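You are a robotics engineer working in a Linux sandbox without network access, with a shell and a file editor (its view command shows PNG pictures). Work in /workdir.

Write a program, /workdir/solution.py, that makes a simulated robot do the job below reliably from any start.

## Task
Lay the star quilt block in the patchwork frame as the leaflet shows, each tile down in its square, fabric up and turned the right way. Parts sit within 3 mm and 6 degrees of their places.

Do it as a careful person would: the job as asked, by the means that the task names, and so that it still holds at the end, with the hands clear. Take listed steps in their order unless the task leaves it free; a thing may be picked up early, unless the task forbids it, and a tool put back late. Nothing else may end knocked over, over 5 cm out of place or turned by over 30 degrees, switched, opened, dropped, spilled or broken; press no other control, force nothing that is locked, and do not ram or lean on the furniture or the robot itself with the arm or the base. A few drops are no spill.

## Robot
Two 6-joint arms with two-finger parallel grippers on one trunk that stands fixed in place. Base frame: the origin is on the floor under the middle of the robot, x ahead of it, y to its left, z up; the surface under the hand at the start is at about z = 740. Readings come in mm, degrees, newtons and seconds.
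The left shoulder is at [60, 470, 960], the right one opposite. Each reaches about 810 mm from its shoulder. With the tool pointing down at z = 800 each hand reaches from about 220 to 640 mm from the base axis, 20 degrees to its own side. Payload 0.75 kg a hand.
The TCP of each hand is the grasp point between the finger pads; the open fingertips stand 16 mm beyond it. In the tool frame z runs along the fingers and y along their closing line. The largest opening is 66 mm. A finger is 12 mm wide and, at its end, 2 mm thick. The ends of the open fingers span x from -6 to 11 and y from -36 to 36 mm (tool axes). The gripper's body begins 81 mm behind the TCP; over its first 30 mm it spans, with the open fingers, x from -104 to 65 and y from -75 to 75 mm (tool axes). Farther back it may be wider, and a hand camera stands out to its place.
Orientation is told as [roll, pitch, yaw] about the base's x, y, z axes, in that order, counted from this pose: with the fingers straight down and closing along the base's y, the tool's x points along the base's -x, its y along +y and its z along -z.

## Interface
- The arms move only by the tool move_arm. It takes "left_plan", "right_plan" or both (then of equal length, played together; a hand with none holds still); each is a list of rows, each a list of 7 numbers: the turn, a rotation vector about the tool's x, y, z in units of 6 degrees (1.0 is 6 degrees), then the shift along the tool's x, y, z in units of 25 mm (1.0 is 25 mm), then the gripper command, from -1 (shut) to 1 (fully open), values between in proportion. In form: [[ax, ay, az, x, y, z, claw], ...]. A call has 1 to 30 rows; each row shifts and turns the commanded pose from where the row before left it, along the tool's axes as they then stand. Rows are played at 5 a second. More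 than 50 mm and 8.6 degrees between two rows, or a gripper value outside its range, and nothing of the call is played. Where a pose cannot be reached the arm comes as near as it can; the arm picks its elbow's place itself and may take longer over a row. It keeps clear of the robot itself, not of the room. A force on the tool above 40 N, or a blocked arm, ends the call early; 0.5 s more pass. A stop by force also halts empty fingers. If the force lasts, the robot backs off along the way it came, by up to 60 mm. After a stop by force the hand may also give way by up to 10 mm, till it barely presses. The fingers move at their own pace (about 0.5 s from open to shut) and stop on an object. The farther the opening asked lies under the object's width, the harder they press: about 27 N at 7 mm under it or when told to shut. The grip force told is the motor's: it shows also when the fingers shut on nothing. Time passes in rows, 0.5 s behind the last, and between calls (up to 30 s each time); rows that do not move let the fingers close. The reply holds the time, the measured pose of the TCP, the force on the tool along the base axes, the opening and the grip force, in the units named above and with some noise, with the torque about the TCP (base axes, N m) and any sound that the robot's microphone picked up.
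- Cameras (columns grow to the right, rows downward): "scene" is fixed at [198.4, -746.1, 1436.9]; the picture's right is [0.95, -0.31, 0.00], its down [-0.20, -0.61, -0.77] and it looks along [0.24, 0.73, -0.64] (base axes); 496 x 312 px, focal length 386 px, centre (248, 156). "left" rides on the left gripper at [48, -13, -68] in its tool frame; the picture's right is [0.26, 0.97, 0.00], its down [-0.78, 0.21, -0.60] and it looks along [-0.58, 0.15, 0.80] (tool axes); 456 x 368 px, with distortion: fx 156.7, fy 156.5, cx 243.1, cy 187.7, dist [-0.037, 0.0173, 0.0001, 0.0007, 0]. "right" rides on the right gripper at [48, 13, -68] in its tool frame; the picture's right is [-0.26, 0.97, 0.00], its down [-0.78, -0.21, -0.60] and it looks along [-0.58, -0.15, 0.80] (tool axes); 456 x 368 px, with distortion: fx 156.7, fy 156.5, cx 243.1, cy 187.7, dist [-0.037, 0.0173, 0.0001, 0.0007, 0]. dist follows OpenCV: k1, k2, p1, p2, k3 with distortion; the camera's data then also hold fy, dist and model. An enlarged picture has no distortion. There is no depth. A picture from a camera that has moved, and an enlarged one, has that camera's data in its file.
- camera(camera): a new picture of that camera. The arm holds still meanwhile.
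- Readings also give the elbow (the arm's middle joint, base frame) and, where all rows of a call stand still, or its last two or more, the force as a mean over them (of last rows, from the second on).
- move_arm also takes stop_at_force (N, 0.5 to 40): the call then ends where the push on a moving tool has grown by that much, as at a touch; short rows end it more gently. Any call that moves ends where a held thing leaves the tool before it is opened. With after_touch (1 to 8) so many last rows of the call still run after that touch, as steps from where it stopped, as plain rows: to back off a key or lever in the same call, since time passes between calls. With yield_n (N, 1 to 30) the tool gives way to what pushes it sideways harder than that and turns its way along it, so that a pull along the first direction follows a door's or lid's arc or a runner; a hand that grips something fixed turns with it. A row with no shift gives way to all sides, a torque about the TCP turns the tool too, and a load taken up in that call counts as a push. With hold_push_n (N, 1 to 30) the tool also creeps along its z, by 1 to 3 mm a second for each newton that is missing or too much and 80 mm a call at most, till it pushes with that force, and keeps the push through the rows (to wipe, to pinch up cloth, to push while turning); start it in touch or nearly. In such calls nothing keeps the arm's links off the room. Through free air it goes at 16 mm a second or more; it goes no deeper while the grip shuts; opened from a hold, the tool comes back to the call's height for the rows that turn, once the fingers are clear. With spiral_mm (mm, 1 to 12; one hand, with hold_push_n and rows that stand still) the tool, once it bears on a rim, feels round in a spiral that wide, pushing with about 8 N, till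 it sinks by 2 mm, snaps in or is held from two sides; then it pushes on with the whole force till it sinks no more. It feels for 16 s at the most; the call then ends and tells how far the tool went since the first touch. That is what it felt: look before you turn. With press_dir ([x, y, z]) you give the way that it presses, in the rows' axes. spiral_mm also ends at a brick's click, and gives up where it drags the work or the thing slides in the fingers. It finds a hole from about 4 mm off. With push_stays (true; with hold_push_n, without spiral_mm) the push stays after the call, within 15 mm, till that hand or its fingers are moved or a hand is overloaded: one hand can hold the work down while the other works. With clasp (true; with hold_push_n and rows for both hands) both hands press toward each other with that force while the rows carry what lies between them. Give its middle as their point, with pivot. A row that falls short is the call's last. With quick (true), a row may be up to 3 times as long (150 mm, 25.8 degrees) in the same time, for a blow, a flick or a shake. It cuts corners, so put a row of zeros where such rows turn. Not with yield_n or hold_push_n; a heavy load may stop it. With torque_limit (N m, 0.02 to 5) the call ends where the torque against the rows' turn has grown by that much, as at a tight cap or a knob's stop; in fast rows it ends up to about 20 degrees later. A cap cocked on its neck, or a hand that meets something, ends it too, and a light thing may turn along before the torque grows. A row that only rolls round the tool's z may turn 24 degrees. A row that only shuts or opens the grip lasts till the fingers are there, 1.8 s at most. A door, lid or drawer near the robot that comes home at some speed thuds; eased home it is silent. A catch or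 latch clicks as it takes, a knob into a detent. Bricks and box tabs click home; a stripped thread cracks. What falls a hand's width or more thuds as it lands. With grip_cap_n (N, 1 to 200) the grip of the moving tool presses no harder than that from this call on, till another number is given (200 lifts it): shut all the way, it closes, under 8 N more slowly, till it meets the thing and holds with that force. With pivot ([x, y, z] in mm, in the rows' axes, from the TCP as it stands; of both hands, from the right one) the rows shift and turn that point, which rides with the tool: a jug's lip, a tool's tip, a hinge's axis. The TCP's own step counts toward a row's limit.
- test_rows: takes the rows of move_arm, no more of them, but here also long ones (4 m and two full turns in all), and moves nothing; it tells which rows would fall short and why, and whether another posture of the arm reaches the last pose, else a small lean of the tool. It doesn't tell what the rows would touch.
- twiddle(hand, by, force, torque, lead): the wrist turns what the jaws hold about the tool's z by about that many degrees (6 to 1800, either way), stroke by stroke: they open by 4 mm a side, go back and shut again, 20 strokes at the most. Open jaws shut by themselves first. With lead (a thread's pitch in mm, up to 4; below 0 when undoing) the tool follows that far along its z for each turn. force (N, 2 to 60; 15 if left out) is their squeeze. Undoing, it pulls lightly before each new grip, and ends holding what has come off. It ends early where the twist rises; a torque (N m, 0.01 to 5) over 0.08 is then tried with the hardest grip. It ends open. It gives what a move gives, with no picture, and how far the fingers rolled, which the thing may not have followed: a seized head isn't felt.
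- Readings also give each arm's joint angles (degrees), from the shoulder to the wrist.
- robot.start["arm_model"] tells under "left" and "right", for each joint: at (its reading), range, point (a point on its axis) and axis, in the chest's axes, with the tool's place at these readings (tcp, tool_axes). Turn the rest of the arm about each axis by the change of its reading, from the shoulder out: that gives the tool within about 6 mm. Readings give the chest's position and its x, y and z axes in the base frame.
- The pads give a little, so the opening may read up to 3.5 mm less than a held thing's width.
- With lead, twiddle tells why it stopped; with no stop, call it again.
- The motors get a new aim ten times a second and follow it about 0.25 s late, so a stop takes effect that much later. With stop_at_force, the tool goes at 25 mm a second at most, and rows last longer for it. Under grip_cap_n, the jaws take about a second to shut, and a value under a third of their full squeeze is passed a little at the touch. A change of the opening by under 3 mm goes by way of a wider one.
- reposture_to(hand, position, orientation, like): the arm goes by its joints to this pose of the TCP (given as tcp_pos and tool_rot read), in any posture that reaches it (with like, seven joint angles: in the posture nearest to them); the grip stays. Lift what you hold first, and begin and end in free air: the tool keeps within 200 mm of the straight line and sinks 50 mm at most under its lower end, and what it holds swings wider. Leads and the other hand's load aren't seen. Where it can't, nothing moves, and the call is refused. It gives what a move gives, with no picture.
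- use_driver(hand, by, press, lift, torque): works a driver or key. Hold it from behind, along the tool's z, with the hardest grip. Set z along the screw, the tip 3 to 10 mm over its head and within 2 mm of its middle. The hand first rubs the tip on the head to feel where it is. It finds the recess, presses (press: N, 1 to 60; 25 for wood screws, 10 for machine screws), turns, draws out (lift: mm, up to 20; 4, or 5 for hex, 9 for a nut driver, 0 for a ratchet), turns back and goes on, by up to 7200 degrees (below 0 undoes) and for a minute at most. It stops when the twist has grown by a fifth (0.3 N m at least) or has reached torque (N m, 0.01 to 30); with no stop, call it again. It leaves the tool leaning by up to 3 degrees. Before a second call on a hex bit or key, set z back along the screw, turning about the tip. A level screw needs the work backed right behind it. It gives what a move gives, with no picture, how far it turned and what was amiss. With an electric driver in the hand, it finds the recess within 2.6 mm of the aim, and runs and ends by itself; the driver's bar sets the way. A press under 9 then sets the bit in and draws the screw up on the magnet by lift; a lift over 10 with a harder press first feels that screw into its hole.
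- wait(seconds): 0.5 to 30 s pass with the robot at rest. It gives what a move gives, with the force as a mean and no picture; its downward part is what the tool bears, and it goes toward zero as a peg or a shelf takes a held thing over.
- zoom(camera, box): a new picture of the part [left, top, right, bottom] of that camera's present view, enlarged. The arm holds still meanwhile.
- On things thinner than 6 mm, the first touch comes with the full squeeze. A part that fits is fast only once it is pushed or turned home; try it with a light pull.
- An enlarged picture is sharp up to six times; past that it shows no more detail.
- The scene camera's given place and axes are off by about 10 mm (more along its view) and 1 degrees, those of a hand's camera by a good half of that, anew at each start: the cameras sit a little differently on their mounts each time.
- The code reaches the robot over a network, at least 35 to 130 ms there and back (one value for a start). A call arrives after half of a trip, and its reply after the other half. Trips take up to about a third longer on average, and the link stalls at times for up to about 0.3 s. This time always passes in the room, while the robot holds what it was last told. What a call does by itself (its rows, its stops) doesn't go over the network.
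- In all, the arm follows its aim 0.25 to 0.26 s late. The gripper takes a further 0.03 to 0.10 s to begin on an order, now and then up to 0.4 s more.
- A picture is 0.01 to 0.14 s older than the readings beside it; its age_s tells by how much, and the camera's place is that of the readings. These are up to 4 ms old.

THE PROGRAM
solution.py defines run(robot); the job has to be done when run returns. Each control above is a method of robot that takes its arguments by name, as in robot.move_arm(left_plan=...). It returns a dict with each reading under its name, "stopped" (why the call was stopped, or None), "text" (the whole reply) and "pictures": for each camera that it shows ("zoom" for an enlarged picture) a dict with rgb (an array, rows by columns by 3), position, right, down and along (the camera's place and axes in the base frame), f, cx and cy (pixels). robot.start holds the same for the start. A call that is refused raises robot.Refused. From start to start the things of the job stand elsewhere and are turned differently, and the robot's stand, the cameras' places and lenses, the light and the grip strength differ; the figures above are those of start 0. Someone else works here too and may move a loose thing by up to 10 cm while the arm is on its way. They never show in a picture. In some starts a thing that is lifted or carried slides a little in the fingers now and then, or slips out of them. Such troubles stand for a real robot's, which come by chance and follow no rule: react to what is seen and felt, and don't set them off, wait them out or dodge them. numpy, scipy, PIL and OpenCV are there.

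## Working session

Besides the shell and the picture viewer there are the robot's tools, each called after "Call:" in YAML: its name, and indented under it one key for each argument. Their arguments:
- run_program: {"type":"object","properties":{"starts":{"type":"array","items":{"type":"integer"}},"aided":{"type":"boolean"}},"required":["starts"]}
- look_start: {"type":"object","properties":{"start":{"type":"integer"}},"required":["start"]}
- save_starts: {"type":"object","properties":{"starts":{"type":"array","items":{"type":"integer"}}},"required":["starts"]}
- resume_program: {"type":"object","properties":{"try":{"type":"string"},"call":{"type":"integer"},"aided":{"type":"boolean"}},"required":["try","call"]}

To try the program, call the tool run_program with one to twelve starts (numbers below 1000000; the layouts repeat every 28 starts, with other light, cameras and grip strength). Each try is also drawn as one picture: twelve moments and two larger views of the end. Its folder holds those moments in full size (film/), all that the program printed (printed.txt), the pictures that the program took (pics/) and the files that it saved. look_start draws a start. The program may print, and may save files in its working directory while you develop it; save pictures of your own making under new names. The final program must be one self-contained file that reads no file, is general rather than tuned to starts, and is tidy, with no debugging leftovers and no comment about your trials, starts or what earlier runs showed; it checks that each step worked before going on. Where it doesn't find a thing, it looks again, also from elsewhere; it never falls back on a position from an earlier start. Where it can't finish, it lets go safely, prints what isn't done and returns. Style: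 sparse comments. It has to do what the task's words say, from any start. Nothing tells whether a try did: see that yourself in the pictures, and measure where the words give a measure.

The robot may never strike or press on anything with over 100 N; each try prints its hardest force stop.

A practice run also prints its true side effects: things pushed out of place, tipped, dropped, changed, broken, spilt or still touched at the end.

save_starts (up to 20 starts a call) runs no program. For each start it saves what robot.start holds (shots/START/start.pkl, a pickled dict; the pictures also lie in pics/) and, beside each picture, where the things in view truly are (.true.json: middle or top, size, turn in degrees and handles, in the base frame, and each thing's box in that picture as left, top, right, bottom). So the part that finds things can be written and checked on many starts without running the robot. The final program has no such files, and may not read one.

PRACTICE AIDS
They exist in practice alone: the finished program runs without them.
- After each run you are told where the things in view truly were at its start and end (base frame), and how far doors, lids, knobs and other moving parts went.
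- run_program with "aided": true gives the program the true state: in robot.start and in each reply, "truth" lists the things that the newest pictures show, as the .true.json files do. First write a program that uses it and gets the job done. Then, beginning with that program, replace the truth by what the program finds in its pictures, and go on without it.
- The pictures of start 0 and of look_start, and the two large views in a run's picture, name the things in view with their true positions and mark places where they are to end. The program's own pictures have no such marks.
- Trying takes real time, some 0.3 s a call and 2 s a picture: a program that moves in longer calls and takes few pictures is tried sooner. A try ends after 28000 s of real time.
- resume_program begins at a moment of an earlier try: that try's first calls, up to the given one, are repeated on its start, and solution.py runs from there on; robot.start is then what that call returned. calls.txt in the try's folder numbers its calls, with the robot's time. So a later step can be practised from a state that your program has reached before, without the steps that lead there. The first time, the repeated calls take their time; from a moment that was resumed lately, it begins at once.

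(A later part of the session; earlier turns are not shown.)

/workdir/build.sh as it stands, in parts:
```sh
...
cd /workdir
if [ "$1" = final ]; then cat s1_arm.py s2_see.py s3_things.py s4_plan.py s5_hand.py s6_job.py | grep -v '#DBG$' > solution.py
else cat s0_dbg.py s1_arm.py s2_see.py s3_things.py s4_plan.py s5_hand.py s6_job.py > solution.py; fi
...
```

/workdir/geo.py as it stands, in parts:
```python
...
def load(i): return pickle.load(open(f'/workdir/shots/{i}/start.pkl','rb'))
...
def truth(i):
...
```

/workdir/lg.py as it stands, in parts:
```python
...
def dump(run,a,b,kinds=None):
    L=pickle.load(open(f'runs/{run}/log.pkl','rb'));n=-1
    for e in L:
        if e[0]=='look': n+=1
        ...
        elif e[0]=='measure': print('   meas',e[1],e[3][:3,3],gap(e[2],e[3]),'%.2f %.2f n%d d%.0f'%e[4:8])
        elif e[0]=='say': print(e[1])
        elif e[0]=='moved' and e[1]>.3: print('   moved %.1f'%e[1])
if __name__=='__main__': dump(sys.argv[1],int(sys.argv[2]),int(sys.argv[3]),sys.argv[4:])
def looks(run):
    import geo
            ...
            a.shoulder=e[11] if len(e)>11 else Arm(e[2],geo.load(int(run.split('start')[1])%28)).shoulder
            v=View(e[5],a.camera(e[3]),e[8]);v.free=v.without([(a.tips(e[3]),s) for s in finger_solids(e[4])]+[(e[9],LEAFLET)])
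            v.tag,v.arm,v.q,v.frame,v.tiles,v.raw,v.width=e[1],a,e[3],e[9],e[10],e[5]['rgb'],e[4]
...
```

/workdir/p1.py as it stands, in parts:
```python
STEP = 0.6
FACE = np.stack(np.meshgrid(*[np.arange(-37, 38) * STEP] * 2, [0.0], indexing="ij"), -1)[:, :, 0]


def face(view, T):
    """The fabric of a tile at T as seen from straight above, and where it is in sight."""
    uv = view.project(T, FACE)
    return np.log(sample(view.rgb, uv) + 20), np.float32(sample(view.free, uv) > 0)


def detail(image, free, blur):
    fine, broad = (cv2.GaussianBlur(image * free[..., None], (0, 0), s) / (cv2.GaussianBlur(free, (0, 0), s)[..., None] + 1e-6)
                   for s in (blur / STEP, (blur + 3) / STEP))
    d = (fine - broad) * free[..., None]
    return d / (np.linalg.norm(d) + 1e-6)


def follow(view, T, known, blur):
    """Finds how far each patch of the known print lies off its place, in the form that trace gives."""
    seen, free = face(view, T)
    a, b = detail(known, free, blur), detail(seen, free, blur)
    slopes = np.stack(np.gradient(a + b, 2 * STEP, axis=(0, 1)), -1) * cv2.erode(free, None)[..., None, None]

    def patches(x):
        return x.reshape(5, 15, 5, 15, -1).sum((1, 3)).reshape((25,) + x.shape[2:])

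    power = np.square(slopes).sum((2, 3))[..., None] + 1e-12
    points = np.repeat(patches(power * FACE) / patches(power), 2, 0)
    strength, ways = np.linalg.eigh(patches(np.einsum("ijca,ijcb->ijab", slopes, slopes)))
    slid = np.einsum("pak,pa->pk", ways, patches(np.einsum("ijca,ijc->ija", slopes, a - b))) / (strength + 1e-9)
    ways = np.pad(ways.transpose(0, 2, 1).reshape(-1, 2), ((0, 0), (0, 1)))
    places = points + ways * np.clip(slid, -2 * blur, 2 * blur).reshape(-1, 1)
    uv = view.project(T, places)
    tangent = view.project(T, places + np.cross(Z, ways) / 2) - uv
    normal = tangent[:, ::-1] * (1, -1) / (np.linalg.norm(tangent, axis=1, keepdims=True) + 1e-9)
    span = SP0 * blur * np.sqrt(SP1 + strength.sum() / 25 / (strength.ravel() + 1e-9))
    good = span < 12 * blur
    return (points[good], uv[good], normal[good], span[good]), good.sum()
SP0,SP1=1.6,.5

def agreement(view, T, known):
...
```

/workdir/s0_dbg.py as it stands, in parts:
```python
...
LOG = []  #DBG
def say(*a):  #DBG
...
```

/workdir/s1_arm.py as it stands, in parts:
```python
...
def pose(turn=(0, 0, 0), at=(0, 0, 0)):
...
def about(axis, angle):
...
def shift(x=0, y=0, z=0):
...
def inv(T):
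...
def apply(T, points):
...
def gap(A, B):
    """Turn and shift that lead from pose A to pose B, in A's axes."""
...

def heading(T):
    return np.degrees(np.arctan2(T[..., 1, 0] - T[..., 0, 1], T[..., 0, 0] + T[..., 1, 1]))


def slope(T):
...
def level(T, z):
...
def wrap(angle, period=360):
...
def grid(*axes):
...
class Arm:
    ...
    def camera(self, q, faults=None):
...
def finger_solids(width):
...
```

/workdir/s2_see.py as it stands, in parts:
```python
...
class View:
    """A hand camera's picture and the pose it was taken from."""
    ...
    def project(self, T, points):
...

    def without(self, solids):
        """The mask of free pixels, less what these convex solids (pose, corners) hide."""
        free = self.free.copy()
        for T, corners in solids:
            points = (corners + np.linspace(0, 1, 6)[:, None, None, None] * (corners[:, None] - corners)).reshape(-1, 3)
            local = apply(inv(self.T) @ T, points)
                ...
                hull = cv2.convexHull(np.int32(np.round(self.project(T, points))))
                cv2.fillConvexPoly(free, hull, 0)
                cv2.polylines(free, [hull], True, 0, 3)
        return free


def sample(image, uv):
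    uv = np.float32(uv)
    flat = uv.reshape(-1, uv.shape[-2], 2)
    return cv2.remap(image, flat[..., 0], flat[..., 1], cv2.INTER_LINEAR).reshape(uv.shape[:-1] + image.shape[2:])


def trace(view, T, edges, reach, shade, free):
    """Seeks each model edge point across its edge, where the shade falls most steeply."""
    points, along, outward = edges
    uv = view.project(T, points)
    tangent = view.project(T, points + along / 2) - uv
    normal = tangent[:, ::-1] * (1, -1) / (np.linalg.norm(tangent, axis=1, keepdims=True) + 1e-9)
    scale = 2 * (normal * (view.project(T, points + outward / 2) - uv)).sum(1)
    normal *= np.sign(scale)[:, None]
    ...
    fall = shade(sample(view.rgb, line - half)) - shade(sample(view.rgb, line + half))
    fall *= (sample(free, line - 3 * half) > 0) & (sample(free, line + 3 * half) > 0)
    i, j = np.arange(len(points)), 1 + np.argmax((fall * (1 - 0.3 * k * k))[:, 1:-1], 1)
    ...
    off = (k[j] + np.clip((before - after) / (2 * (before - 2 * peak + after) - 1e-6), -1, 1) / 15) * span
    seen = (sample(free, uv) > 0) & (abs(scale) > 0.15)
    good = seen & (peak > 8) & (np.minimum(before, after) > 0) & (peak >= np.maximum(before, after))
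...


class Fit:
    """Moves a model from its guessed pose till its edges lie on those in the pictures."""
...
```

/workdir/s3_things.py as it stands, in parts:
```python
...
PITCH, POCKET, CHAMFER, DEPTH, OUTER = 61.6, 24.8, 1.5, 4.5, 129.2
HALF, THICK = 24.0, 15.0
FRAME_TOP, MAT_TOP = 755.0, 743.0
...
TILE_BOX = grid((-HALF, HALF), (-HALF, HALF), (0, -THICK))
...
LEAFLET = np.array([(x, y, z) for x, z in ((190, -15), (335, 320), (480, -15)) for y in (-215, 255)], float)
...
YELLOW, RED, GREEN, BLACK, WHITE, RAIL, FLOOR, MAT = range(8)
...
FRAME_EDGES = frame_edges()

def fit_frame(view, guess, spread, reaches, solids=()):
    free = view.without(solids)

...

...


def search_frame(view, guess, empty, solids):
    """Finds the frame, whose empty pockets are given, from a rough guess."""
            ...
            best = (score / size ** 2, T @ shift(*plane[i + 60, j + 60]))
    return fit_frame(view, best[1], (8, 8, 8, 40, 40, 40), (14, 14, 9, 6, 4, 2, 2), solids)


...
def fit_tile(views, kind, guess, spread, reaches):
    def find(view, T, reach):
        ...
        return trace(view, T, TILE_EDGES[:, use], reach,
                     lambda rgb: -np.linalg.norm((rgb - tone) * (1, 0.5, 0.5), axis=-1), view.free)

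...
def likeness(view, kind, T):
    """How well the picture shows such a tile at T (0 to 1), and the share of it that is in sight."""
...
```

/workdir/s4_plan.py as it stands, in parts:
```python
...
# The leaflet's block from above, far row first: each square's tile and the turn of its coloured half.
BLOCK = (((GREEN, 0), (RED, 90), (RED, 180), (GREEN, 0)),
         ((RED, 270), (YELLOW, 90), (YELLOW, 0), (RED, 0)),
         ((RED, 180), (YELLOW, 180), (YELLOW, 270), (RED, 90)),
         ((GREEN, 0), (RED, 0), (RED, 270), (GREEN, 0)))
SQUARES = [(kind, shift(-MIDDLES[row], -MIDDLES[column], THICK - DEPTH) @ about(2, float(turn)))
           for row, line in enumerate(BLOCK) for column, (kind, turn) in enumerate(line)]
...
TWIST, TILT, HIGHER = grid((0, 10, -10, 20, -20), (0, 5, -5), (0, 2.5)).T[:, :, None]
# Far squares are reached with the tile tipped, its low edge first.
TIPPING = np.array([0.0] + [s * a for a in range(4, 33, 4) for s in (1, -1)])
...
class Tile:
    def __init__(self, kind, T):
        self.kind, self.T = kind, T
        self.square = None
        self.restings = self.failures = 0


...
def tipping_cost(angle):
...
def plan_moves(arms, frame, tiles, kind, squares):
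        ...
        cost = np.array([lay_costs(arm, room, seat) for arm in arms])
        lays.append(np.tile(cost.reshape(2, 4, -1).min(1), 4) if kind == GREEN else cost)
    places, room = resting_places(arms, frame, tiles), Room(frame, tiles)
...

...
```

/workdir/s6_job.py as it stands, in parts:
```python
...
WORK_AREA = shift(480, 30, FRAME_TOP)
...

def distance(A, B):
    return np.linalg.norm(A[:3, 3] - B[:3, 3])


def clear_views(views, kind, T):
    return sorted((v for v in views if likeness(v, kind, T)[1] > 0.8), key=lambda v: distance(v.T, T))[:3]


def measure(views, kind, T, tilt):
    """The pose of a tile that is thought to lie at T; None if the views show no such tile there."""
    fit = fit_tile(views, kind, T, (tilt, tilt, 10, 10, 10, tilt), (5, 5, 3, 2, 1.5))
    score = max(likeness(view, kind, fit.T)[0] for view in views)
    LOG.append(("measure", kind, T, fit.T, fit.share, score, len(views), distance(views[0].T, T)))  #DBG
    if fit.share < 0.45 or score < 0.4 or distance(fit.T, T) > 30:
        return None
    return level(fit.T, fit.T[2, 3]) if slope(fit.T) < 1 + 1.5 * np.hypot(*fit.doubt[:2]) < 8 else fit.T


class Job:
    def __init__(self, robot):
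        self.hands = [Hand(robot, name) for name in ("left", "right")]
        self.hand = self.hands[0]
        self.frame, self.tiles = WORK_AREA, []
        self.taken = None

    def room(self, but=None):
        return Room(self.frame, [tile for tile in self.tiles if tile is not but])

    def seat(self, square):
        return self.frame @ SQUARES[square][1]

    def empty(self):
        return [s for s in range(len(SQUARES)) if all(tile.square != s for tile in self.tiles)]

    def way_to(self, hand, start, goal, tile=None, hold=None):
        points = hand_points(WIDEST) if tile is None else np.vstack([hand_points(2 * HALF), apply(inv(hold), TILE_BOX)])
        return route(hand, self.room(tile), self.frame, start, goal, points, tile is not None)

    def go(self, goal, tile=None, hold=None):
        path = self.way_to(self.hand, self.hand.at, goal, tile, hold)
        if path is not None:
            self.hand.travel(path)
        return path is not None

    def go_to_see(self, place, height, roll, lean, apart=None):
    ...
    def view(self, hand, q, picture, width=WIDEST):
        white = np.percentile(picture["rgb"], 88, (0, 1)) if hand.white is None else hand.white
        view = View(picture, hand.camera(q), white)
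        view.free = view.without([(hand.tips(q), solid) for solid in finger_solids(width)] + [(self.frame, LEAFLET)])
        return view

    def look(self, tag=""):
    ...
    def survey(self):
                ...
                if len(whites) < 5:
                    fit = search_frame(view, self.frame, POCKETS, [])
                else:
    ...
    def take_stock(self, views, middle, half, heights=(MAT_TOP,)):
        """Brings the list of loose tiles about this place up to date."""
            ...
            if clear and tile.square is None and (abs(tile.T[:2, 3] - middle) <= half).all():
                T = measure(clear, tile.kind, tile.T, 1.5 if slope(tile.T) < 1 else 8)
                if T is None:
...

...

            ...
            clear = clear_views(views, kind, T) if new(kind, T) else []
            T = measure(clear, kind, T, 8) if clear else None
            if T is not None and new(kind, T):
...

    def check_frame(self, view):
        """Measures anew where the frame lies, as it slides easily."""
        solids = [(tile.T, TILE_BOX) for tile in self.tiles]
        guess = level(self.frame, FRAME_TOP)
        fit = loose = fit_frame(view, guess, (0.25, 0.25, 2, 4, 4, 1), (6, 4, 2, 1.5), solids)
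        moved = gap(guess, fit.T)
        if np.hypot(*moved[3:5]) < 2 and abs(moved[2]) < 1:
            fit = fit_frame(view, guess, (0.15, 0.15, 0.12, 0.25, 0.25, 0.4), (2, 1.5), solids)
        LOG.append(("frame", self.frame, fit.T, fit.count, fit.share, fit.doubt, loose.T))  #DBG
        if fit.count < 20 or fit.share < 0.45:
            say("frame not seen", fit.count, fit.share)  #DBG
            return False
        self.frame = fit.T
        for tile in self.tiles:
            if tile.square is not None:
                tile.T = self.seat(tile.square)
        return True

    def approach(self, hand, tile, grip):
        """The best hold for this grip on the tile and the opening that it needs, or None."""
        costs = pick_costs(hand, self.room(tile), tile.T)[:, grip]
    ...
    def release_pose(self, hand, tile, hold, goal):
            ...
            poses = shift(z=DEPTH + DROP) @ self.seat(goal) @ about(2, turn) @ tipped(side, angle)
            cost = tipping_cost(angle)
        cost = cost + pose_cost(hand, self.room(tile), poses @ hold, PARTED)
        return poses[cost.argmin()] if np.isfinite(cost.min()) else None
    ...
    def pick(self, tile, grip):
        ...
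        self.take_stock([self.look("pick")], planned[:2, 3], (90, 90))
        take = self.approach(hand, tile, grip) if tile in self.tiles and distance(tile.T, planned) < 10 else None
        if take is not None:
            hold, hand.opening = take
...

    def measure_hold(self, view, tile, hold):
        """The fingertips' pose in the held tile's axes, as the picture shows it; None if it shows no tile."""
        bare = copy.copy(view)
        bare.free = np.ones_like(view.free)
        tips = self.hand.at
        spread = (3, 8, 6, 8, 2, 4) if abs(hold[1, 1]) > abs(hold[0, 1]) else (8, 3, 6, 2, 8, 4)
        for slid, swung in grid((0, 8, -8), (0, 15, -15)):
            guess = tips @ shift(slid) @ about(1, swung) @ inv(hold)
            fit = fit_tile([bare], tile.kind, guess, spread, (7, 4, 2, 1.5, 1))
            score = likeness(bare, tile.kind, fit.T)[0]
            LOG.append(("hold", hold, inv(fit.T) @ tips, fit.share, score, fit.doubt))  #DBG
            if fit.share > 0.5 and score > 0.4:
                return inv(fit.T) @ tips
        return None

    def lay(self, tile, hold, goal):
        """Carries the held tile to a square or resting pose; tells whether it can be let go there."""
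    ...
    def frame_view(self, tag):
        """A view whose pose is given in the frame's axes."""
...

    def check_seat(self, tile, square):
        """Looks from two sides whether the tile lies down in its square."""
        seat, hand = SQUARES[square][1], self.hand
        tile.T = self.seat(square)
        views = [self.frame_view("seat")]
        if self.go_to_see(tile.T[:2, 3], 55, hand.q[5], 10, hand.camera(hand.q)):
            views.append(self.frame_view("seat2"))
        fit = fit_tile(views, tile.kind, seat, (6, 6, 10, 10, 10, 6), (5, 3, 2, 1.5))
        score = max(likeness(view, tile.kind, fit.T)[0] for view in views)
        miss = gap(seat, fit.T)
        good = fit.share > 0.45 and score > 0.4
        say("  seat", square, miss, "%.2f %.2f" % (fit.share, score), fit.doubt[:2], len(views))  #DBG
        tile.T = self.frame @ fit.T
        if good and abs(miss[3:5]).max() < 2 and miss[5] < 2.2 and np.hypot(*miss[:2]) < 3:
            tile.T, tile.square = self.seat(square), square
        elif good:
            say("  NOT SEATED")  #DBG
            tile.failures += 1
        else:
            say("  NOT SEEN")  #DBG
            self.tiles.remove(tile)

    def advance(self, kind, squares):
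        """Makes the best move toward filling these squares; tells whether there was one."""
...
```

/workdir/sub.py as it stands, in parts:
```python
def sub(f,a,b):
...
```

```bash
cd /workdir && python3 - <<'E'
from sub import sub
# ---- s2: shared helper
sub('s2_see.py','''def trace(view, T, edges, reach, shade, free):
    """Seeks each model edge point across its edge, where the shade falls most steeply."""
    points, along, outward = edges
    uv = view.project(T, points)
    tangent = view.project(T, points + along / 2) - uv
    normal = tangent[:, ::-1] * (1, -1) / (np.linalg.norm(tangent, axis=1, keepdims=True) + 1e-9)
''','''def crossings(view, T, points, along):
    """Where these points of edges lie in the picture, and the way across each edge there."""
    uv = view.project(T, points)
    tangent = view.project(T, points + along / 2) - uv
    return uv, tangent[:, ::-1] * (1, -1) / (np.linalg.norm(tangent, axis=1, keepdims=True) + 1e-9)


def trace(view, T, edges, reach, shade, free):
    """Seeks each model edge point across its edge, where the shade falls most steeply."""
    points, along, outward = edges
    uv, normal = crossings(view, T, points, along)
''')
sub('s2_see.py','''    def without(self, solids):
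        """The mask of free pixels, less what these convex solids (pose, corners) hide."""
        free = self.free.copy()
''','''    def without(self, solids):
        """The same view, less what these convex solids (pose, corners) hide."""
        view = copy.copy(self)
        view.free = self.free.copy()
''')
sub('s2_see.py','''                cv2.fillConvexPoly(free, hull, 0)
                cv2.polylines(free, [hull], True, 0, 3)
        return free
''','''                cv2.fillConvexPoly(view.free, hull, 0)
                cv2.polylines(view.free, [hull], True, 0, 3)
        return view
''')
sub('s2_see.py','def trace(view, T, edges, reach, shade, free):','def trace(view, T, edges, reach, shade):')
sub('s2_see.py','(sample(free, line - 3 * half) > 0) & (sample(free, line + 3 * half) > 0)','(sample(view.free, line - 3 * half) > 0) & (sample(view.free, line + 3 * half) > 0)')
sub('s2_see.py','seen = (sample(free, uv) > 0)','seen = (sample(view.free, uv) > 0)')
sub('s2_see.py','''def sample(image, uv):
    uv = np.float32(uv)
''','''def sample(image, uv):
    uv = np.float32(uv)
''')
# ---- s3
s=open('s3_things.py').read()
a=s.index('def fit_frame(');b=s.index('def search_frame(')
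s=s[:a]+'''def fit_frame(view, guess, spread, reaches, solids=(), marks=()):
    """Fits the frame by its edges that the solids don't hide, and by the prints (seat, print) of tiles in it."""
    rest = view.without(list(solids) + [(guess @ seat, TILE_BOX) for seat, _ in marks])
    view = view.without(solids)
    marks = [m for m in marks if face(view, guess @ m[0])[1].mean() > 0.5
             and (inv(guess @ m[0]) @ view.T)[2, 3] > 0.55 * distance(guess @ m[0], view.T)]

    def find(_, T, reach):
        points, along, outward = FRAME_EDGES
        facing = (((inv(T) @ view.T)[:3, 3] - points) * (outward + Z)).sum(1) > 0
        points = points - CHAMFER * np.where(facing[:, None], Z, outward)
        found, seen = trace(rest, T, (points, along, outward), reach, lambda rgb: rgb[..., 2])
        for seat, known in marks:
            (points, uv, normal, span), count = follow(view, T @ seat, known, reach / 2)
            found = [np.concatenate(pair) for pair in zip(found, (apply(seat, points), uv, normal, 1.5 * span))]
            seen += count
        return found, seen

    return Fit([view], guess, spread, find, reaches)


'''+s[b:]
s=s.replace('''lambda rgb: -np.linalg.norm((rgb - tone) * (1, 0.5, 0.5), axis=-1), view.free)''','''lambda rgb: -np.linalg.norm((rgb - tone) * (1, 0.5, 0.5), axis=-1))''')
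s=s.replace('''def search_frame(view, guess, empty, solids):''','''def search_frame(view, guess, empty):''').replace('(14, 14, 9, 6, 4, 2, 2), solids)','(14, 14, 9, 6, 4, 2, 2))')
s+='''STEP = 0.6
FACE = np.stack(np.meshgrid(*[np.arange(-37, 38) * STEP] * 2, [0.0], indexing="ij"), -1)[:, :, 0]


def green_dots():
    """The green fabric's staggered rows of dots, which tell how that tile is turned."""
    across, along = np.moveaxis(2 * np.pi * (FACE[..., :2] - (1.26, 4.72)) / (6.33, 7.27), -1, 0)
    return np.float32(np.dstack([np.cos(across) + 2 * np.cos(across / 2) * np.cos(along)] * 3))


def face(view, T):
    """The fabric of a tile at T as seen from straight above, and where it is in sight."""
    uv = view.project(T, FACE)
    return np.log(sample(view.rgb, uv) + 20), np.float32(sample(view.free, uv) > 0)


def detail(image, free, blur):
    fine, broad = (cv2.GaussianBlur(image * free[..., None], (0, 0), size / STEP)
                   / (cv2.GaussianBlur(free, (0, 0), size / STEP)[..., None] + 1e-6) for size in (blur, blur + 3))
    d = (fine - broad) * free[..., None]
    return d / (np.linalg.norm(d) + 1e-6)


def agreement(views, T, known):
    """How well the best of the views shows the known print at T (up to 1)."""
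    return max((detail(known, free, 0.8) * detail(seen, free, 0.8)).sum() for seen, free in (face(v, T) for v in views))


def follow(view, T, known, blur):
    """Finds how far each patch of the known print lies off its place; the result is like that of trace."""
    seen, free = face(view, T)
    a, b = detail(known, free, blur), detail(seen, free, blur)
    slopes = np.stack(np.gradient(a + b, 2 * STEP, axis=(0, 1)), -1) * cv2.erode(free, None)[..., None, None]

    def patches(x):
        return x.reshape(5, 15, 5, 15, -1).sum((1, 3)).reshape((25,) + x.shape[2:])

    power = np.square(slopes).sum((2, 3))[..., None] + 1e-12
    points = np.repeat(patches(power * FACE) / patches(power), 2, 0)
    strength, ways = np.linalg.eigh(patches(np.einsum("ijca,ijcb->ijab", slopes, slopes)))
    strength = np.maximum(strength, 1e-9)
    slid = np.einsum("pak,pa->pk", ways, patches(np.einsum("ijca,ijc->ija", slopes, a - b))) / strength
    ways = np.pad(ways.transpose(0, 2, 1).reshape(-1, 2), ((0, 0), (0, 1)))
    uv, normal = crossings(view, T, points + ways * np.clip(slid, -2 * blur, 2 * blur).reshape(-1, 1), np.cross(Z, ways))
    span = 1.6 * blur * np.sqrt(0.5 + (strength.sum() / 25 + 1e-6) / strength.ravel())
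    good = span < 12 * blur
    return (points[good], uv[good], normal[good], span[good]), good.sum()


def fit_print(views, known, guess, spread, blurs=(2.4, 1.6, 1.1, 0.7, 0.7)):
    fit = Fit(views, guess, spread, lambda view, T, blur: follow(view, T, known, blur), blurs)
    fit.agreement = agreement(views, fit.T, known)
    return fit


'''
open('s3_things.py','w').write(s)
sub('s1_arm.py','''def heading(T):''','''def distance(A, B):
    return np.linalg.norm(A[:3, 3] - B[:3, 3])


def heading(T):''')
# ---- s4
sub('s4_plan.py','''(((GREEN, 0), (RED, 90), (RED, 180), (GREEN, 0)),''','''(((GREEN, 270), (RED, 90), (RED, 180), (GREEN, 180)),''')
sub('s4_plan.py','''((GREEN, 0), (RED, 0), (RED, 270), (GREEN, 0)))''','''((GREEN, 0), (RED, 0), (RED, 270), (GREEN, 90)))''')
sub('s4_plan.py','''# Far squares are''','''# A green tile's rows of dots may run another way than in the leaflet only if there is no other way to lay it.
OTHER_TURN = 12.0
# Far squares are''')
sub('s4_plan.py','''        lays.append(np.tile(cost.reshape(2, 4, -1).min(1), 4) if kind == GREEN else cost)''','''        any_turn = np.tile(cost.reshape(2, 4, -1).min(1), 4) + OTHER_TURN
        lays.append(np.minimum(cost, any_turn) if kind == GREEN else cost)''')
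sub('s4_plan.py','self.square = None','self.square = self.seat = None')
# ---- s6
s=open('s6_job.py').read()
a=s.index('def distance(A, B)');b=s.index('class Job:')
s=s[:a]+'''def clear_views(views, kind, T):
    return sorted((v for v in views if likeness(v, kind, T)[1] > 0.8), key=lambda v: distance(v.T, T))[:3]


class Prints:
    """The three fabrics' prints, learnt from tiles that lie flat on the mat, and the measuring of tiles by them."""

    def __init__(self):
        self.sums, self.weights = [0, 0, 0], [0, 0, 0]

    def __getitem__(self, kind):
        return np.float32(self.sums[kind] / self.weights[kind])

    def learn(self, view, kind, T):
        seen, free = face(view, T)
        weight = (100 / distance(view.T, T)) ** 6 * (1 if slope(T) < 2 else 1e-3) * (1 if free.all() else 1e-3)
        self.sums[kind] += weight * seen
        self.weights[kind] += weight

    def measure(self, views, kind, guess, tilt):
        """The pose of a tile that is thought to lie at the guess; None if the views show no such tile there."""
        spread = (tilt, tilt, 10, 10, 10, tilt)
        fit = fit_tile(views, kind, guess, spread, (5, 5, 3, 2, 1.5))
        score = max(likeness(view, kind, fit.T)[0] for view in views)
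        LOG.append(("measure", kind, guess, fit.T, fit.share, score, len(views), distance(views[0].T, guess)))  #DBG
        if score < 0.35 or distance(fit.T, guess) > 30:
            return None
        if kind == GREEN:
            turns = fit.T @ about(2, np.arange(0, 360, 90.0))
            dots = [agreement(views, T, green_dots()) for T in turns]
            LOG.append(("dots", dots))  #DBG
            fit.T = turns[np.argmax(np.add(dots, (0.1, 0, 0, 0)))]
        outline = fit
        if self.weights[kind]:
            fine = fit_print(views, self[kind], fit.T, (max(tilt, 3), max(tilt, 3), 5, 5, 5, 5))
            LOG.append(("print", gap(fit.T, fine.T), fine.agreement))  #DBG
            if fine.agreement > 0.8:
                fit = fine
        if fit is outline and fit.share < 0.45:
            return None
        on_mat = abs(fit.T[2, 3] - MAT_TOP - THICK) < 3 and slope(fit.T) < 2 and distance(fit.T, outline.T) < 1.5
        if on_mat or not self.weights[kind]:
            self.learn(views[0], kind, level(outline.T, outline.T[2, 3]) if on_mat else outline.T)
        return level(fit.T, fit.T[2, 3]) if slope(fit.T) < min(1 + np.hypot(*fit.doubt[:2]), 3.5) else fit.T


'''+s[b:]
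a=s.index('    def check_frame(');b=s.index('    def approach(')
s=s[:a]+'''    def check_frame(self, view):
        """Measures anew where the frame lies, as it slides easily."""
        things = ([(tile.T, TILE_BOX) for tile in self.tiles if tile.seat is None],
                  [(tile.seat, self.prints[tile.kind]) for tile in self.tiles if tile.seat is not None])
        guess = level(self.frame, FRAME_TOP)
        fit = loose = fit_frame(view, guess, (0.25, 0.25, 2, 4, 4, 1), (6, 4, 2, 1.5), *things)
        moved = gap(guess, fit.T)
        if np.hypot(*moved[3:5]) < 2 and abs(moved[2]) < 1:
            fit = fit_frame(view, guess, (0.15, 0.15, 0.12, 0.25, 0.25, 0.4), (2, 1.5), *things)
        LOG.append(("frame", self.frame, fit.T, fit.count, fit.share, fit.doubt, loose.T))  #DBG
        if fit.count < 20 or fit.share < 0.45:
            say("frame not seen", fit.count, fit.share)  #DBG
            return False
        self.frame = fit.T
        for tile in self.tiles:
            if tile.seat is not None:
                tile.T = self.frame @ tile.seat
        return True

'''+s[b:]
a=s.index('    def measure_hold(');b=s.index('    def lay(')
s=s[:a]+'''    def measure_hold(self, view, tile, hold):
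        """The fingertips' pose in the held tile's axes, as the picture shows it; None if it shows no tile."""
        bare = copy.copy(view)
        bare.free = np.ones_like(view.free)
        tips, best = self.hand.at, None
        for swung, across, out in grid((0, 18, -18), (0, 6, -6, 12, -12), (0, 6)):
            guess = tips @ shift(across, 0, out) @ about(1, swung) @ inv(hold)
            fit = fit_print([bare], self.prints[tile.kind], guess, (8, 8, 8, 8, 8, 6))
            LOG.append(("hold", hold, inv(fit.T) @ tips, fit.share, fit.agreement, fit.doubt))  #DBG
            if best is None or fit.agreement > best.agreement:
                best = fit
            if best.agreement > 0.9:
                break
        return inv(best.T) @ tips if best.agreement > 0.7 else None

'''+s[b:]
a=s.index('    def check_seat(');b=s.index('    def advance(')
s=s[:a]+'''    def check_seat(self, tile, square):
        """Looks from two sides whether the tile lies down in its square."""
        hand, seat = self.hand, SQUARES[square][1]
        seat = seat @ about(2, 90 * np.round(heading(inv(self.seat(square)) @ tile.T) / 90))
        tile.T = self.frame @ seat
        views = [self.frame_view("seat")]
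        if self.go_to_see(tile.T[:2, 3], 55, hand.q[5], 10, hand.camera(hand.q)):
            views.append(self.frame_view("seat2"))
        fit = fit_print(views, self.prints[tile.kind], seat, (6, 6, 8, 8, 8, 6))
        miss = gap(seat, fit.T)
        raised = (apply(inv(seat) @ fit.T, TILE_BOX)[:, 2]).max()
        say("  seat", square, miss, "up", raised, "%.2f" % fit.agreement, len(views), "turn", heading(inv(SQUARES[square][1]) @ seat))  #DBG
        tile.T = self.frame @ fit.T
        if fit.agreement < 0.75:
            say("  NOT SEEN")  #DBG
            self.tiles.remove(tile)
        elif raised < 2.4 and abs(miss[3:5]).max() < 3:
            tile.square, tile.seat = square, seat @ pose(Z * miss[2], (*np.clip(miss[3:5], -1, 1), 0))
        else:
            say("  NOT SEATED")  #DBG
            tile.failures += 1

'''+s[b:]
open('s6_job.py','w').write(s)
f='s6_job.py'
sub(f,'self.frame, self.tiles = WORK_AREA, []','self.frame, self.tiles, self.prints = WORK_AREA, [], Prints()')
sub(f,'''        view = View(picture, hand.camera(q), white)
        view.free = view.without([(hand.tips(q), solid) for solid in finger_solids(width)] + [(self.frame, LEAFLET)])
        return view
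''','''        solids = [(hand.tips(q), solid) for solid in finger_solids(width)] + [(self.frame, LEAFLET)]
        return View(picture, hand.camera(q), white).without(solids)
''')
sub(f,'POCKETS, [])','POCKETS)')
sub(f,'T = measure(clear, tile.kind','T = self.prints.measure(clear, tile.kind')
sub(f,'T = measure(clear, kind','T = self.prints.measure(clear, kind')
sub(f,'            cost = tipping_cost(angle)\n','            cost = tipping_cost(angle) + OTHER_TURN * (turn != 0)\n')
sub(f,'''        take = self.approach(hand, tile, grip) if tile in self.tiles and distance(tile.T, planned) < 10 else None
''','''        stayed = tile in self.tiles and distance(tile.T, planned) < 10 and abs(gap(planned, tile.T)[2]) < 20
        take = self.approach(hand, tile, grip) if stayed else None
''')
sub('lg.py','v.free=v.without([(a.tips(e[3]),s) for s in finger_solids(e[4])]+[(e[9],LEAFLET)])','v=v.without([(a.tips(e[3]),s) for s in finger_solids(e[4])]+[(e[9],LEAFLET)])')
sub('lg.py',"        elif e[0]=='say'","        elif e[0]=='dots': print('   dots',np.round(e[1],2).tolist())\n        elif e[0]=='print': print('   print',e[1],'%.2f'%e[2])\n        elif e[0]=='say'")
E
./build.sh; cat > c11.py <<'E'
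from lg import *
import geo,time,solution
solution.say=lambda *a: None
def replay(run):
    L=pickle.load(open(f'runs/{run}/log.pkl','rb'));st=int(run.split('start')[1])%28
    class R: start=geo.load(st)
    J=Job(R);lk={}
    for e in L:
        if e[0]=='look': lk.setdefault(e[2],e)
    for h in J.hands: e=lk[h.name];h.faults,h.mount,h.white,h.shoulder=e[6],e[7],e[8],e[11]
    J.frame=[e for e in L if e[0]=='look'][0][9];H={h.name:h for h in J.hands}
    return J,L,[J.view(H[e[1]],e[2],e[3]) for e in L if e[0]=='survey']
if __name__=='__main__':
  for run in sys.argv[1:]:
    J,L,V=replay(run);t=time.time();LOG.clear();J.take_stock(V,J.frame[:2,3],(260,460));print(run,len(J.tiles),'%.1fs'%(time.time()-t))
    for e in LOG:
        if e[0]=='dots': print('dots',np.round(e[1],2).tolist())
    print(np.round([e[2] for e in LOG if e[0]=='print'],2).tolist())
    tr=geo.truth(int(run.split('start')[1])%28);D=[]
    for t in J.tiles:
        u=min(tr,key=lambda u:np.linalg.norm(u['centre'][:2]-t.T[:2,3]));D.append((t.kind,wrap(heading(t.T)-u['yaw']),slope(t.T),u['tilt'],t.T[2,3]))
    print(np.array(D).T)
    t=time.time();fit_print(V[:1],J.prints[0],J.tiles[0].T,(5,)*6);print(time.time()-t)
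E
OMP_NUM_THREADS=1 python3 c11.py 016_start0 016_start1
```

```text
016_start0 16 5.0s
dots [0.8799999952316284, 0.0, -0.2199999988079071, -0.009999999776482582]
dots [0.8600000143051147, 0.029999999329447746, -0.20000000298023224, -0.009999999776482582]
dots [0.009999999776482582, -0.20999999344348907, -0.009999999776482582, 0.8500000238418579]
dots [0.029999999329447746, -0.009999999776482582, 0.029999999329447746, 0.3400000035762787]
[0.949999988079071, 0.9700000286102295, 0.9900000095367432, 0.9900000095367432, 0.9900000095367432, 0.9900000095367432, 0.9900000095367432, 1.0, 1.0, 0.9900000095367432, 0.9900000095367432, 0.6899999976158142, 0.9900000095367432]
[[  2.     1.     2.     2.     1.     1.     0.     1.     1.     0.     1.     0.     0.     1.     2.     1.  ]
 [-89.79 179.65 -90.52 -89.96 179.84 179.9   -0.49 179.38 179.88  -0.17 179.22  -0.16  -0.29 179.64 -90.06 179.85]
 [  0.     0.     0.     0.     0.     0.     0.     0.     0.     0.     0.     0.     0.     5.87   0.     0.  ]
 [  0.     0.     0.     0.     0.     0.     0.     0.     0.     0.     0.     0.     0.     6.     0.     0.  ]
 [756.66 757.24 757.45 757.43 757.21 757.62 757.7  756.39 756.69 757.28 757.67 757.26 756.99 757.08 754.59 756.78]]
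0.027971506118774414
016_start1 16 4.2s
dots [0.8799999952316284, -0.009999999776482582, 0.07999999821186066, 0.009999999776482582]
dots [-0.10000000149011612, 0.009999999776482582, 0.7900000214576721, 0.019999999552965164]
dots [0.029999999329447746, 0.019999999552965164, -0.0, 0.30000001192092896]
dots [0.0, -0.1599999964237213, 0.009999999776482582, 0.8700000047683716]
[0.9300000071525574, 0.7300000190734863, 0.9300000071525574, 0.6499999761581421, 0.9900000095367432, 0.949999988079071, 0.9800000190734863, 1.0, 0.9900000095367432, 0.9900000095367432, 0.9800000190734863, 0.9800000190734863, 0.9900000095367432]
[[   2.      1.      2.      2.      2.      1.      1.      0.      1.      1.      1.      1.      1.      0.      0.      0.  ]
 [ -89.37  179.76  -90.13  -89.35  -90.1   179.86 -179.68   -0.17 -179.32 -179.71  179.73  179.75 -179.48    0.32   -0.06    0.19]
 [   0.      0.      0.      0.      0.      0.      0.      0.      0.      0.      0.      0.      0.      0.      0.      0.  ]
 [   0.      0.      0.      0.      0.      0.      0.      0.      0.      0.      0.      0.      0.      0.      0.      0.  ]
 [ 756.67  756.89  757.5   756.85  757.96  756.94  757.74  756.68  756.35  756.89  757.79  757.01  756.84  757.13  756.84  757.24]]
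0.0306546688079834
```

```bash
cd /workdir && ls && cat build.sh && wc -l s*.py && cat s0_dbg.py s1_arm.py s2_see.py
```

```text
a1.py
a2.py
a3.py
a4.py
a5.py
a6.py
a7.py
b1.py
b2.py
b3.py
b4.py
b5.py
b6.py
b7.py
b8.py
build.sh
c1.py
c10.py
c11.py
c2.py
c3.py
c4.py
c5.py
c6.py
c7.py
c8.py
c9.py
cal.pkl
cal2.pkl
cal3.pkl
e1.py
e2.py
e3.py
e4.py
e5.py
e6.py
e7.py
e8.py
fing.pkl
geo.py
lg.py
mont.py
o1.txt
o2.txt
p1.py
pics
runs
s0_dbg.py
s1_arm.py
s2_see.py
s3_old.py
s3_things.py
s4_plan.py
s5_hand.py
s6_job.py
shots
show.py
solution.py
start0
sub.py
v
vis0.py
xlib.py
#!/bin/bash
cd /workdir
if [ "$1" = final ]; then cat s1_arm.py s2_see.py s3_things.py s4_plan.py s5_hand.py s6_job.py | grep -v '#DBG$' > solution.py
else cat s0_dbg.py s1_arm.py s2_see.py s3_things.py s4_plan.py s5_hand.py s6_job.py > solution.py; fi
python3 -c "import solution"
     7 s0_dbg.py
   178 s1_arm.py
    95 s2_see.py
   128 s3_old.py
   244 s3_things.py
   224 s4_plan.py
   137 s5_hand.py
   392 s6_job.py
    15 show.py
  1277 solution.py
     2 sub.py
  2699 total
import pickle  #DBG
LOG = []  #DBG
def say(*a):  #DBG
    import numpy  #DBG
    with numpy.printoptions(precision=1, suppress=True, linewidth=200):  #DBG
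        s = " ".join("%.1f" % x if isinstance(x, float) else str(x) for x in a)  #DBG
    LOG.append(("say", s)); open("say.txt", "a").write(s + "\n")  #DBG
"""Lays the star quilt block in the patchwork frame. Lengths are in mm, angles in degrees."""
import copy
import itertools

import cv2
import numpy as np
from scipy.optimize import linear_sum_assignment
from scipy.spatial.transform import Rotation

X, Y, Z = np.eye(3)


def pose(turn=(0, 0, 0), at=(0, 0, 0)):
    T = np.eye(4)
    T[:3, :3] = Rotation.from_rotvec(turn, degrees=True).as_matrix()
    T[:3, 3] = at
    return T


def about(axis, angle):
    a = np.radians(angle)
    i, j = (axis + 1) % 3, (axis + 2) % 3
    T = np.tile(np.eye(4), np.shape(a) + (1, 1))
    T[..., i, i] = T[..., j, j] = np.cos(a)
    T[..., j, i], T[..., i, j] = np.sin(a), -np.sin(a)
    return T


def shift(x=0, y=0, z=0):
    at = np.stack(np.broadcast_arrays(x, y, z), -1)
    T = np.tile(np.eye(4), at.shape[:-1] + (1, 1))
    T[..., :3, 3] = at
    return T


def inv(T):
    out = T.copy()
    out[..., :3, :3] = np.swapaxes(T[..., :3, :3], -1, -2)
    out[..., :3, 3:] = -out[..., :3, :3] @ T[..., :3, 3:]
    return out


def apply(T, points):
    return np.asarray(points, float) @ np.swapaxes(T[..., :3, :3], -1, -2) + T[..., None, :3, 3]


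def gap(A, B):
    """Turn and shift that lead from pose A to pose B, in A's axes."""
    D = inv(A) @ B
    return np.concatenate([Rotation.from_matrix(D[..., :3, :3]).as_rotvec(degrees=True), D[..., :3, 3]], -1)


def distance(A, B):
    return np.linalg.norm(A[:3, 3] - B[:3, 3])


def heading(T):
    return np.degrees(np.arctan2(T[..., 1, 0] - T[..., 0, 1], T[..., 0, 0] + T[..., 1, 1]))


def slope(T):
    return np.degrees(np.arccos(np.clip(T[..., 2, 2], -1, 1)))


def level(T, z):
    return pose(Z * heading(T), (T[0, 3], T[1, 3], z))


def wrap(angle, period=360):
    return (angle + period / 2) % period - period / 2


def grid(*axes):
    return np.array(list(itertools.product(*axes)), float)


# ---------------------------------------------------------------- arms

UPPER, FORE, WRIST = 305.9, 300.0, 199.7
TIPS = shift(3.6, 0, 16.6)
UPRIGHT, STRAIGHT = 78.78, 11.2
DOWN = about(1, 180.0)
LOWEST = np.array([-170, -100, STRAIGHT + 14, -120, 14, -172])
HIGHEST = np.array([170, 69.3, 165, 120, 122, 172])
# Spread of the faults: joint zeros, sag, links, shoulder tilt and place, camera turn and place.
SPREAD = np.array([3] * 6 + [1.5] * 4 + [3] * 6 + [1] * 2 + [8] * 3 + [1] * 3 + [8] * 3, float)


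class Arm:
    """One arm's kinematics: as its motors read it, and as it truly stands."""

    def __init__(self, name, start):
        self.name = name
        self.side = 1 if name == "left" else -1
        self.shoulder = np.array(start["arm_model"][name]["point"][1]) + start["chest position"]
        self.mount = inv(self.reading(start)) @ camera_pose(start["pictures"][name])
        self.faults = np.zeros(len(SPREAD))

    def reading(self, reply):
        turn = Rotation.from_euler("xyz", reply[self.name + "_tool_rot"], degrees=True)
        return pose(turn.as_rotvec(degrees=True), reply[self.name + "_tcp_pos"]) @ DOWN

    def chain(self, q, e=np.zeros(len(SPREAD))):
        q = np.moveaxis(q + e[:6], -1, 0)
        links = [pose((*e[16:18], 0), self.shoulder + e[18:21]) @ about(2, q[0]),
                 shift(e[10], e[11]) @ about(1, q[1] - UPRIGHT),
                 shift(UPPER + e[12]) @ about(1, q[2] - STRAIGHT),
                 shift(FORE + e[13], 0, e[14]) @ about(0, q[3]),
                 about(1, q[4]),
                 shift(0, e[15]) @ about(0, q[5]),
                 shift(WRIST) @ about(1, 90.0)]
        return list(itertools.accumulate(links, np.matmul))

    def tool(self, q):
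        return self.chain(q)[-1]

    def joints(self, T):
        w = T[..., :3, 3] - WRIST * T[..., :3, 2] - self.shoulder
        out, far = np.hypot(w[..., 0], w[..., 1]), np.linalg.norm(w, axis=-1)
        upper = np.arctan2(w[..., 2], out) + np.arccos(
            np.clip((UPPER ** 2 + far ** 2 - FORE ** 2) / (2 * UPPER * far), -1, 1))
        fore = np.arctan2(w[..., 2] - UPPER * np.sin(upper), out - UPPER * np.cos(upper))
        swing, upper, fore = np.degrees([np.arctan2(w[..., 1], w[..., 0]), upper, fore])
        M = about(1, fore) @ about(2, -swing) @ T @ about(1, -90.0)
        wrist = np.degrees([np.arctan2(M[..., 1, 0], -M[..., 2, 0]), np.arccos(np.clip(M[..., 0, 0], -1, 1)),
                            np.arctan2(M[..., 0, 1], M[..., 0, 2])])
        return np.stack([swing, UPRIGHT - upper, STRAIGHT + upper - fore, *wrist], -1)

    def tips(self, q, faults=None):
        """True pose of the point between the fingertips at these joint readings."""
        e = self.faults if faults is None else faults
        links = self.chain(q)
        at = [T[..., :3, 3] for T in links]
        masses = [(0.8, (at[1] + at[2]) / 2), (0.7, (at[2] + at[3]) / 2), (0.9, 0.6 * at[3] + 0.4 * at[6])]
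        sag = np.zeros(np.shape(q))
        for j, axis, first in ((1, 1, 0), (2, 1, 1), (3, 0, 2), (4, 1, 2)):
            moment = np.cross(Z, sum(m * (p - at[j]) for m, p in masses[first:]))
            sag[..., j] = e[5 + j] * (moment * links[j][..., :3, axis]).sum(-1) / 300
        return self.chain(q + sag, e)[-1] @ TIPS

    def camera(self, q, faults=None):
        e = self.faults if faults is None else faults
        return self.tips(q, e) @ inv(TIPS) @ self.mount @ pose(e[21:24], e[24:27])

    def solve(self, T, rounds=6):
        """Joint readings at which the fingertips truly stand at T."""
        q = self.joints(T @ inv(TIPS))
        for _ in range(rounds):
            q = self.joints(T @ inv(self.tips(q)) @ self.tool(q))
        return q


def finger_section(width, behind):
    """Corners of the +y finger at these distances behind its tip, in the fingertips' axes."""
    b = np.asarray(behind, float)
    inner, outer = width / 2 + 0 * b, width / 2 + 1.8 + 0.37 * b
    return np.concatenate([np.stack(p, -1) for p in (
        (-5 - 0.17 * b, inner, -b), (5 + 0.38 * b, inner, -b),
        (5 + 0.23 * b, outer, -b), (-5 - 0.17 * b, outer, -b))])


def finger_solids(width):
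    parts = finger_section(width, (0, 45)), grid((-26, 20), (width / 2, width / 2 + 24), (-45, -70))
    root = grid((-36, 5), (width / 2 - 3, width / 2 + 24), (-62, -85))
    return [part * (1, s, 1) for part in (np.vstack(parts), root) for s in (1, -1)]


def leeway(q):
    return np.minimum(q - LOWEST, HIGHEST - q).min(-1)


def camera_pose(picture):
    U, _, V = np.linalg.svd(np.array([picture["right"], picture["down"], picture["along"]]).T)
    T = shift(*picture["position"])
    T[:3, :3] = U @ V
    return T


# ---------------------------------------------------------------- pictures

class View:
    """A hand camera's picture and the pose it was taken from."""

    def __init__(self, picture, T, white):
        self.rgb = cv2.GaussianBlur(np.float32(picture["rgb"]), (0, 0), 0.6)
        self.focal = np.array([picture["f"], picture.get("fy", picture["f"])])
        self.centre = np.array([picture["cx"], picture["cy"]]) - 0.5
        self.dist = picture.get("dist", np.zeros(5))
        self.T, self.white = T, white
        self.free = np.zeros(self.rgb.shape[:2], np.uint8)
        self.free[2:-2, 2:-2] = 1

    def project(self, T, points):
        Q = apply(inv(self.T) @ T, points)
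        xy = Q[..., :2] / np.maximum(Q[..., 2:], np.linalg.norm(Q[..., :2], axis=-1, keepdims=True) / 4 + 1e-6)
        x, y = xy[..., 0], xy[..., 1]
        k1, k2, p1, p2, k3 = self.dist
        r = x * x + y * y
        bend = 1 + r * (k1 + r * (k2 + r * k3))
        return np.stack([x * bend + 2 * p1 * x * y + p2 * (r + 2 * x * x),
                         y * bend + p1 * (r + 2 * y * y) + 2 * p2 * x * y], -1) * self.focal + self.centre

    def without(self, solids):
        """The same view, less what these convex solids (pose, corners) hide."""
        view = copy.copy(self)
        view.free = self.free.copy()
        for T, corners in solids:
            points = (corners + np.linspace(0, 1, 6)[:, None, None, None] * (corners[:, None] - corners)).reshape(-1, 3)
            local = apply(inv(self.T) @ T, points)
            points = points[local[:, 2] > 0.2 * np.linalg.norm(local, axis=1)]
            if len(points):
                hull = cv2.convexHull(np.int32(np.round(self.project(T, points))))
                cv2.fillConvexPoly(view.free, hull, 0)
                cv2.polylines(view.free, [hull], True, 0, 3)
        return view


def sample(image, uv):
    uv = np.float32(uv)
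    flat = uv.reshape(-1, uv.shape[-2], 2)
    return cv2.remap(image, flat[..., 0], flat[..., 1], cv2.INTER_LINEAR).reshape(uv.shape[:-1] + image.shape[2:])


def crossings(view, T, points, along):
    """Where these points of edges lie in the picture, and the way across each edge there."""
    uv = view.project(T, points)
    tangent = view.project(T, points + along / 2) - uv
    return uv, tangent[:, ::-1] * (1, -1) / (np.linalg.norm(tangent, axis=1, keepdims=True) + 1e-9)


def trace(view, T, edges, reach, shade):
    """Seeks each model edge point across its edge, where the shade falls most steeply."""
    points, along, outward = edges
    uv, normal = crossings(view, T, points, along)
    scale = 2 * (normal * (view.project(T, points + outward / 2) - uv)).sum(1)
    normal *= np.sign(scale)[:, None]
    span = np.clip(reach * abs(scale), 2.0, 40)
    k = np.linspace(-1, 1, 31)
    line = uv[:, None] + (span[:, None] * k)[..., None] * normal[:, None]
    half = np.maximum(span / 15, 0.7)[:, None, None] * normal[:, None]
    fall = shade(sample(view.rgb, line - half)) - shade(sample(view.rgb, line + half))
    fall *= (sample(view.free, line - 3 * half) > 0) & (sample(view.free, line + 3 * half) > 0)
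    i, j = np.arange(len(points)), 1 + np.argmax((fall * (1 - 0.3 * k * k))[:, 1:-1], 1)
    before, peak, after = fall[i, j - 1], fall[i, j], fall[i, j + 1]
    off = (k[j] + np.clip((before - after) / (2 * (before - 2 * peak + after) - 1e-6), -1, 1) / 15) * span
    seen = (sample(view.free, uv) > 0) & (abs(scale) > 0.15)
    good = seen & (peak > 8) & (np.minimum(before, after) > 0) & (peak >= np.maximum(before, after))
    return (points[good], (uv + off[:, None] * normal)[good], normal[good], span[good]), seen.sum()


class Fit:
    """Moves a model from its guessed pose till its edges lie on those in the pictures."""

    def __init__(self, views, guess, spread, find, reaches):
        self.T = guess
        prior = np.diag(1 / np.square(spread, dtype=float))
        nudges = np.array([np.eye(4)] + [pose(d[:3], d[3:]) for d in np.eye(6) / 100])
        for reach in reaches:
            found, seen = zip(*(find(view, self.T, reach) for view in views))
            span = np.concatenate([f[3] for f in found])
            for _ in range(3):
                miss = np.hstack([((view.project(self.T @ nudges, points) - uv) * normal).sum(-1)
                                  for view, (points, uv, normal, _) in zip(views, found)])
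                J, miss = (miss[1:] - miss[0]).T * 100, miss[0]
                weight = (10 / span ** 2) / (1 + (miss / (0.3 * span)) ** 2) ** 2
                self.information = J.T @ (J * weight[:, None])
                d = np.linalg.solve(self.information + prior, prior @ gap(self.T, guess) - J.T @ (weight * miss))
                self.T = self.T @ pose(d[:3], d[3:])
        self.count = int((abs(miss) < 0.7).sum())
        self.share = self.count / max(sum(seen), 1)
        self.doubt = np.sqrt(np.diag(np.linalg.inv(self.information + prior)))
```

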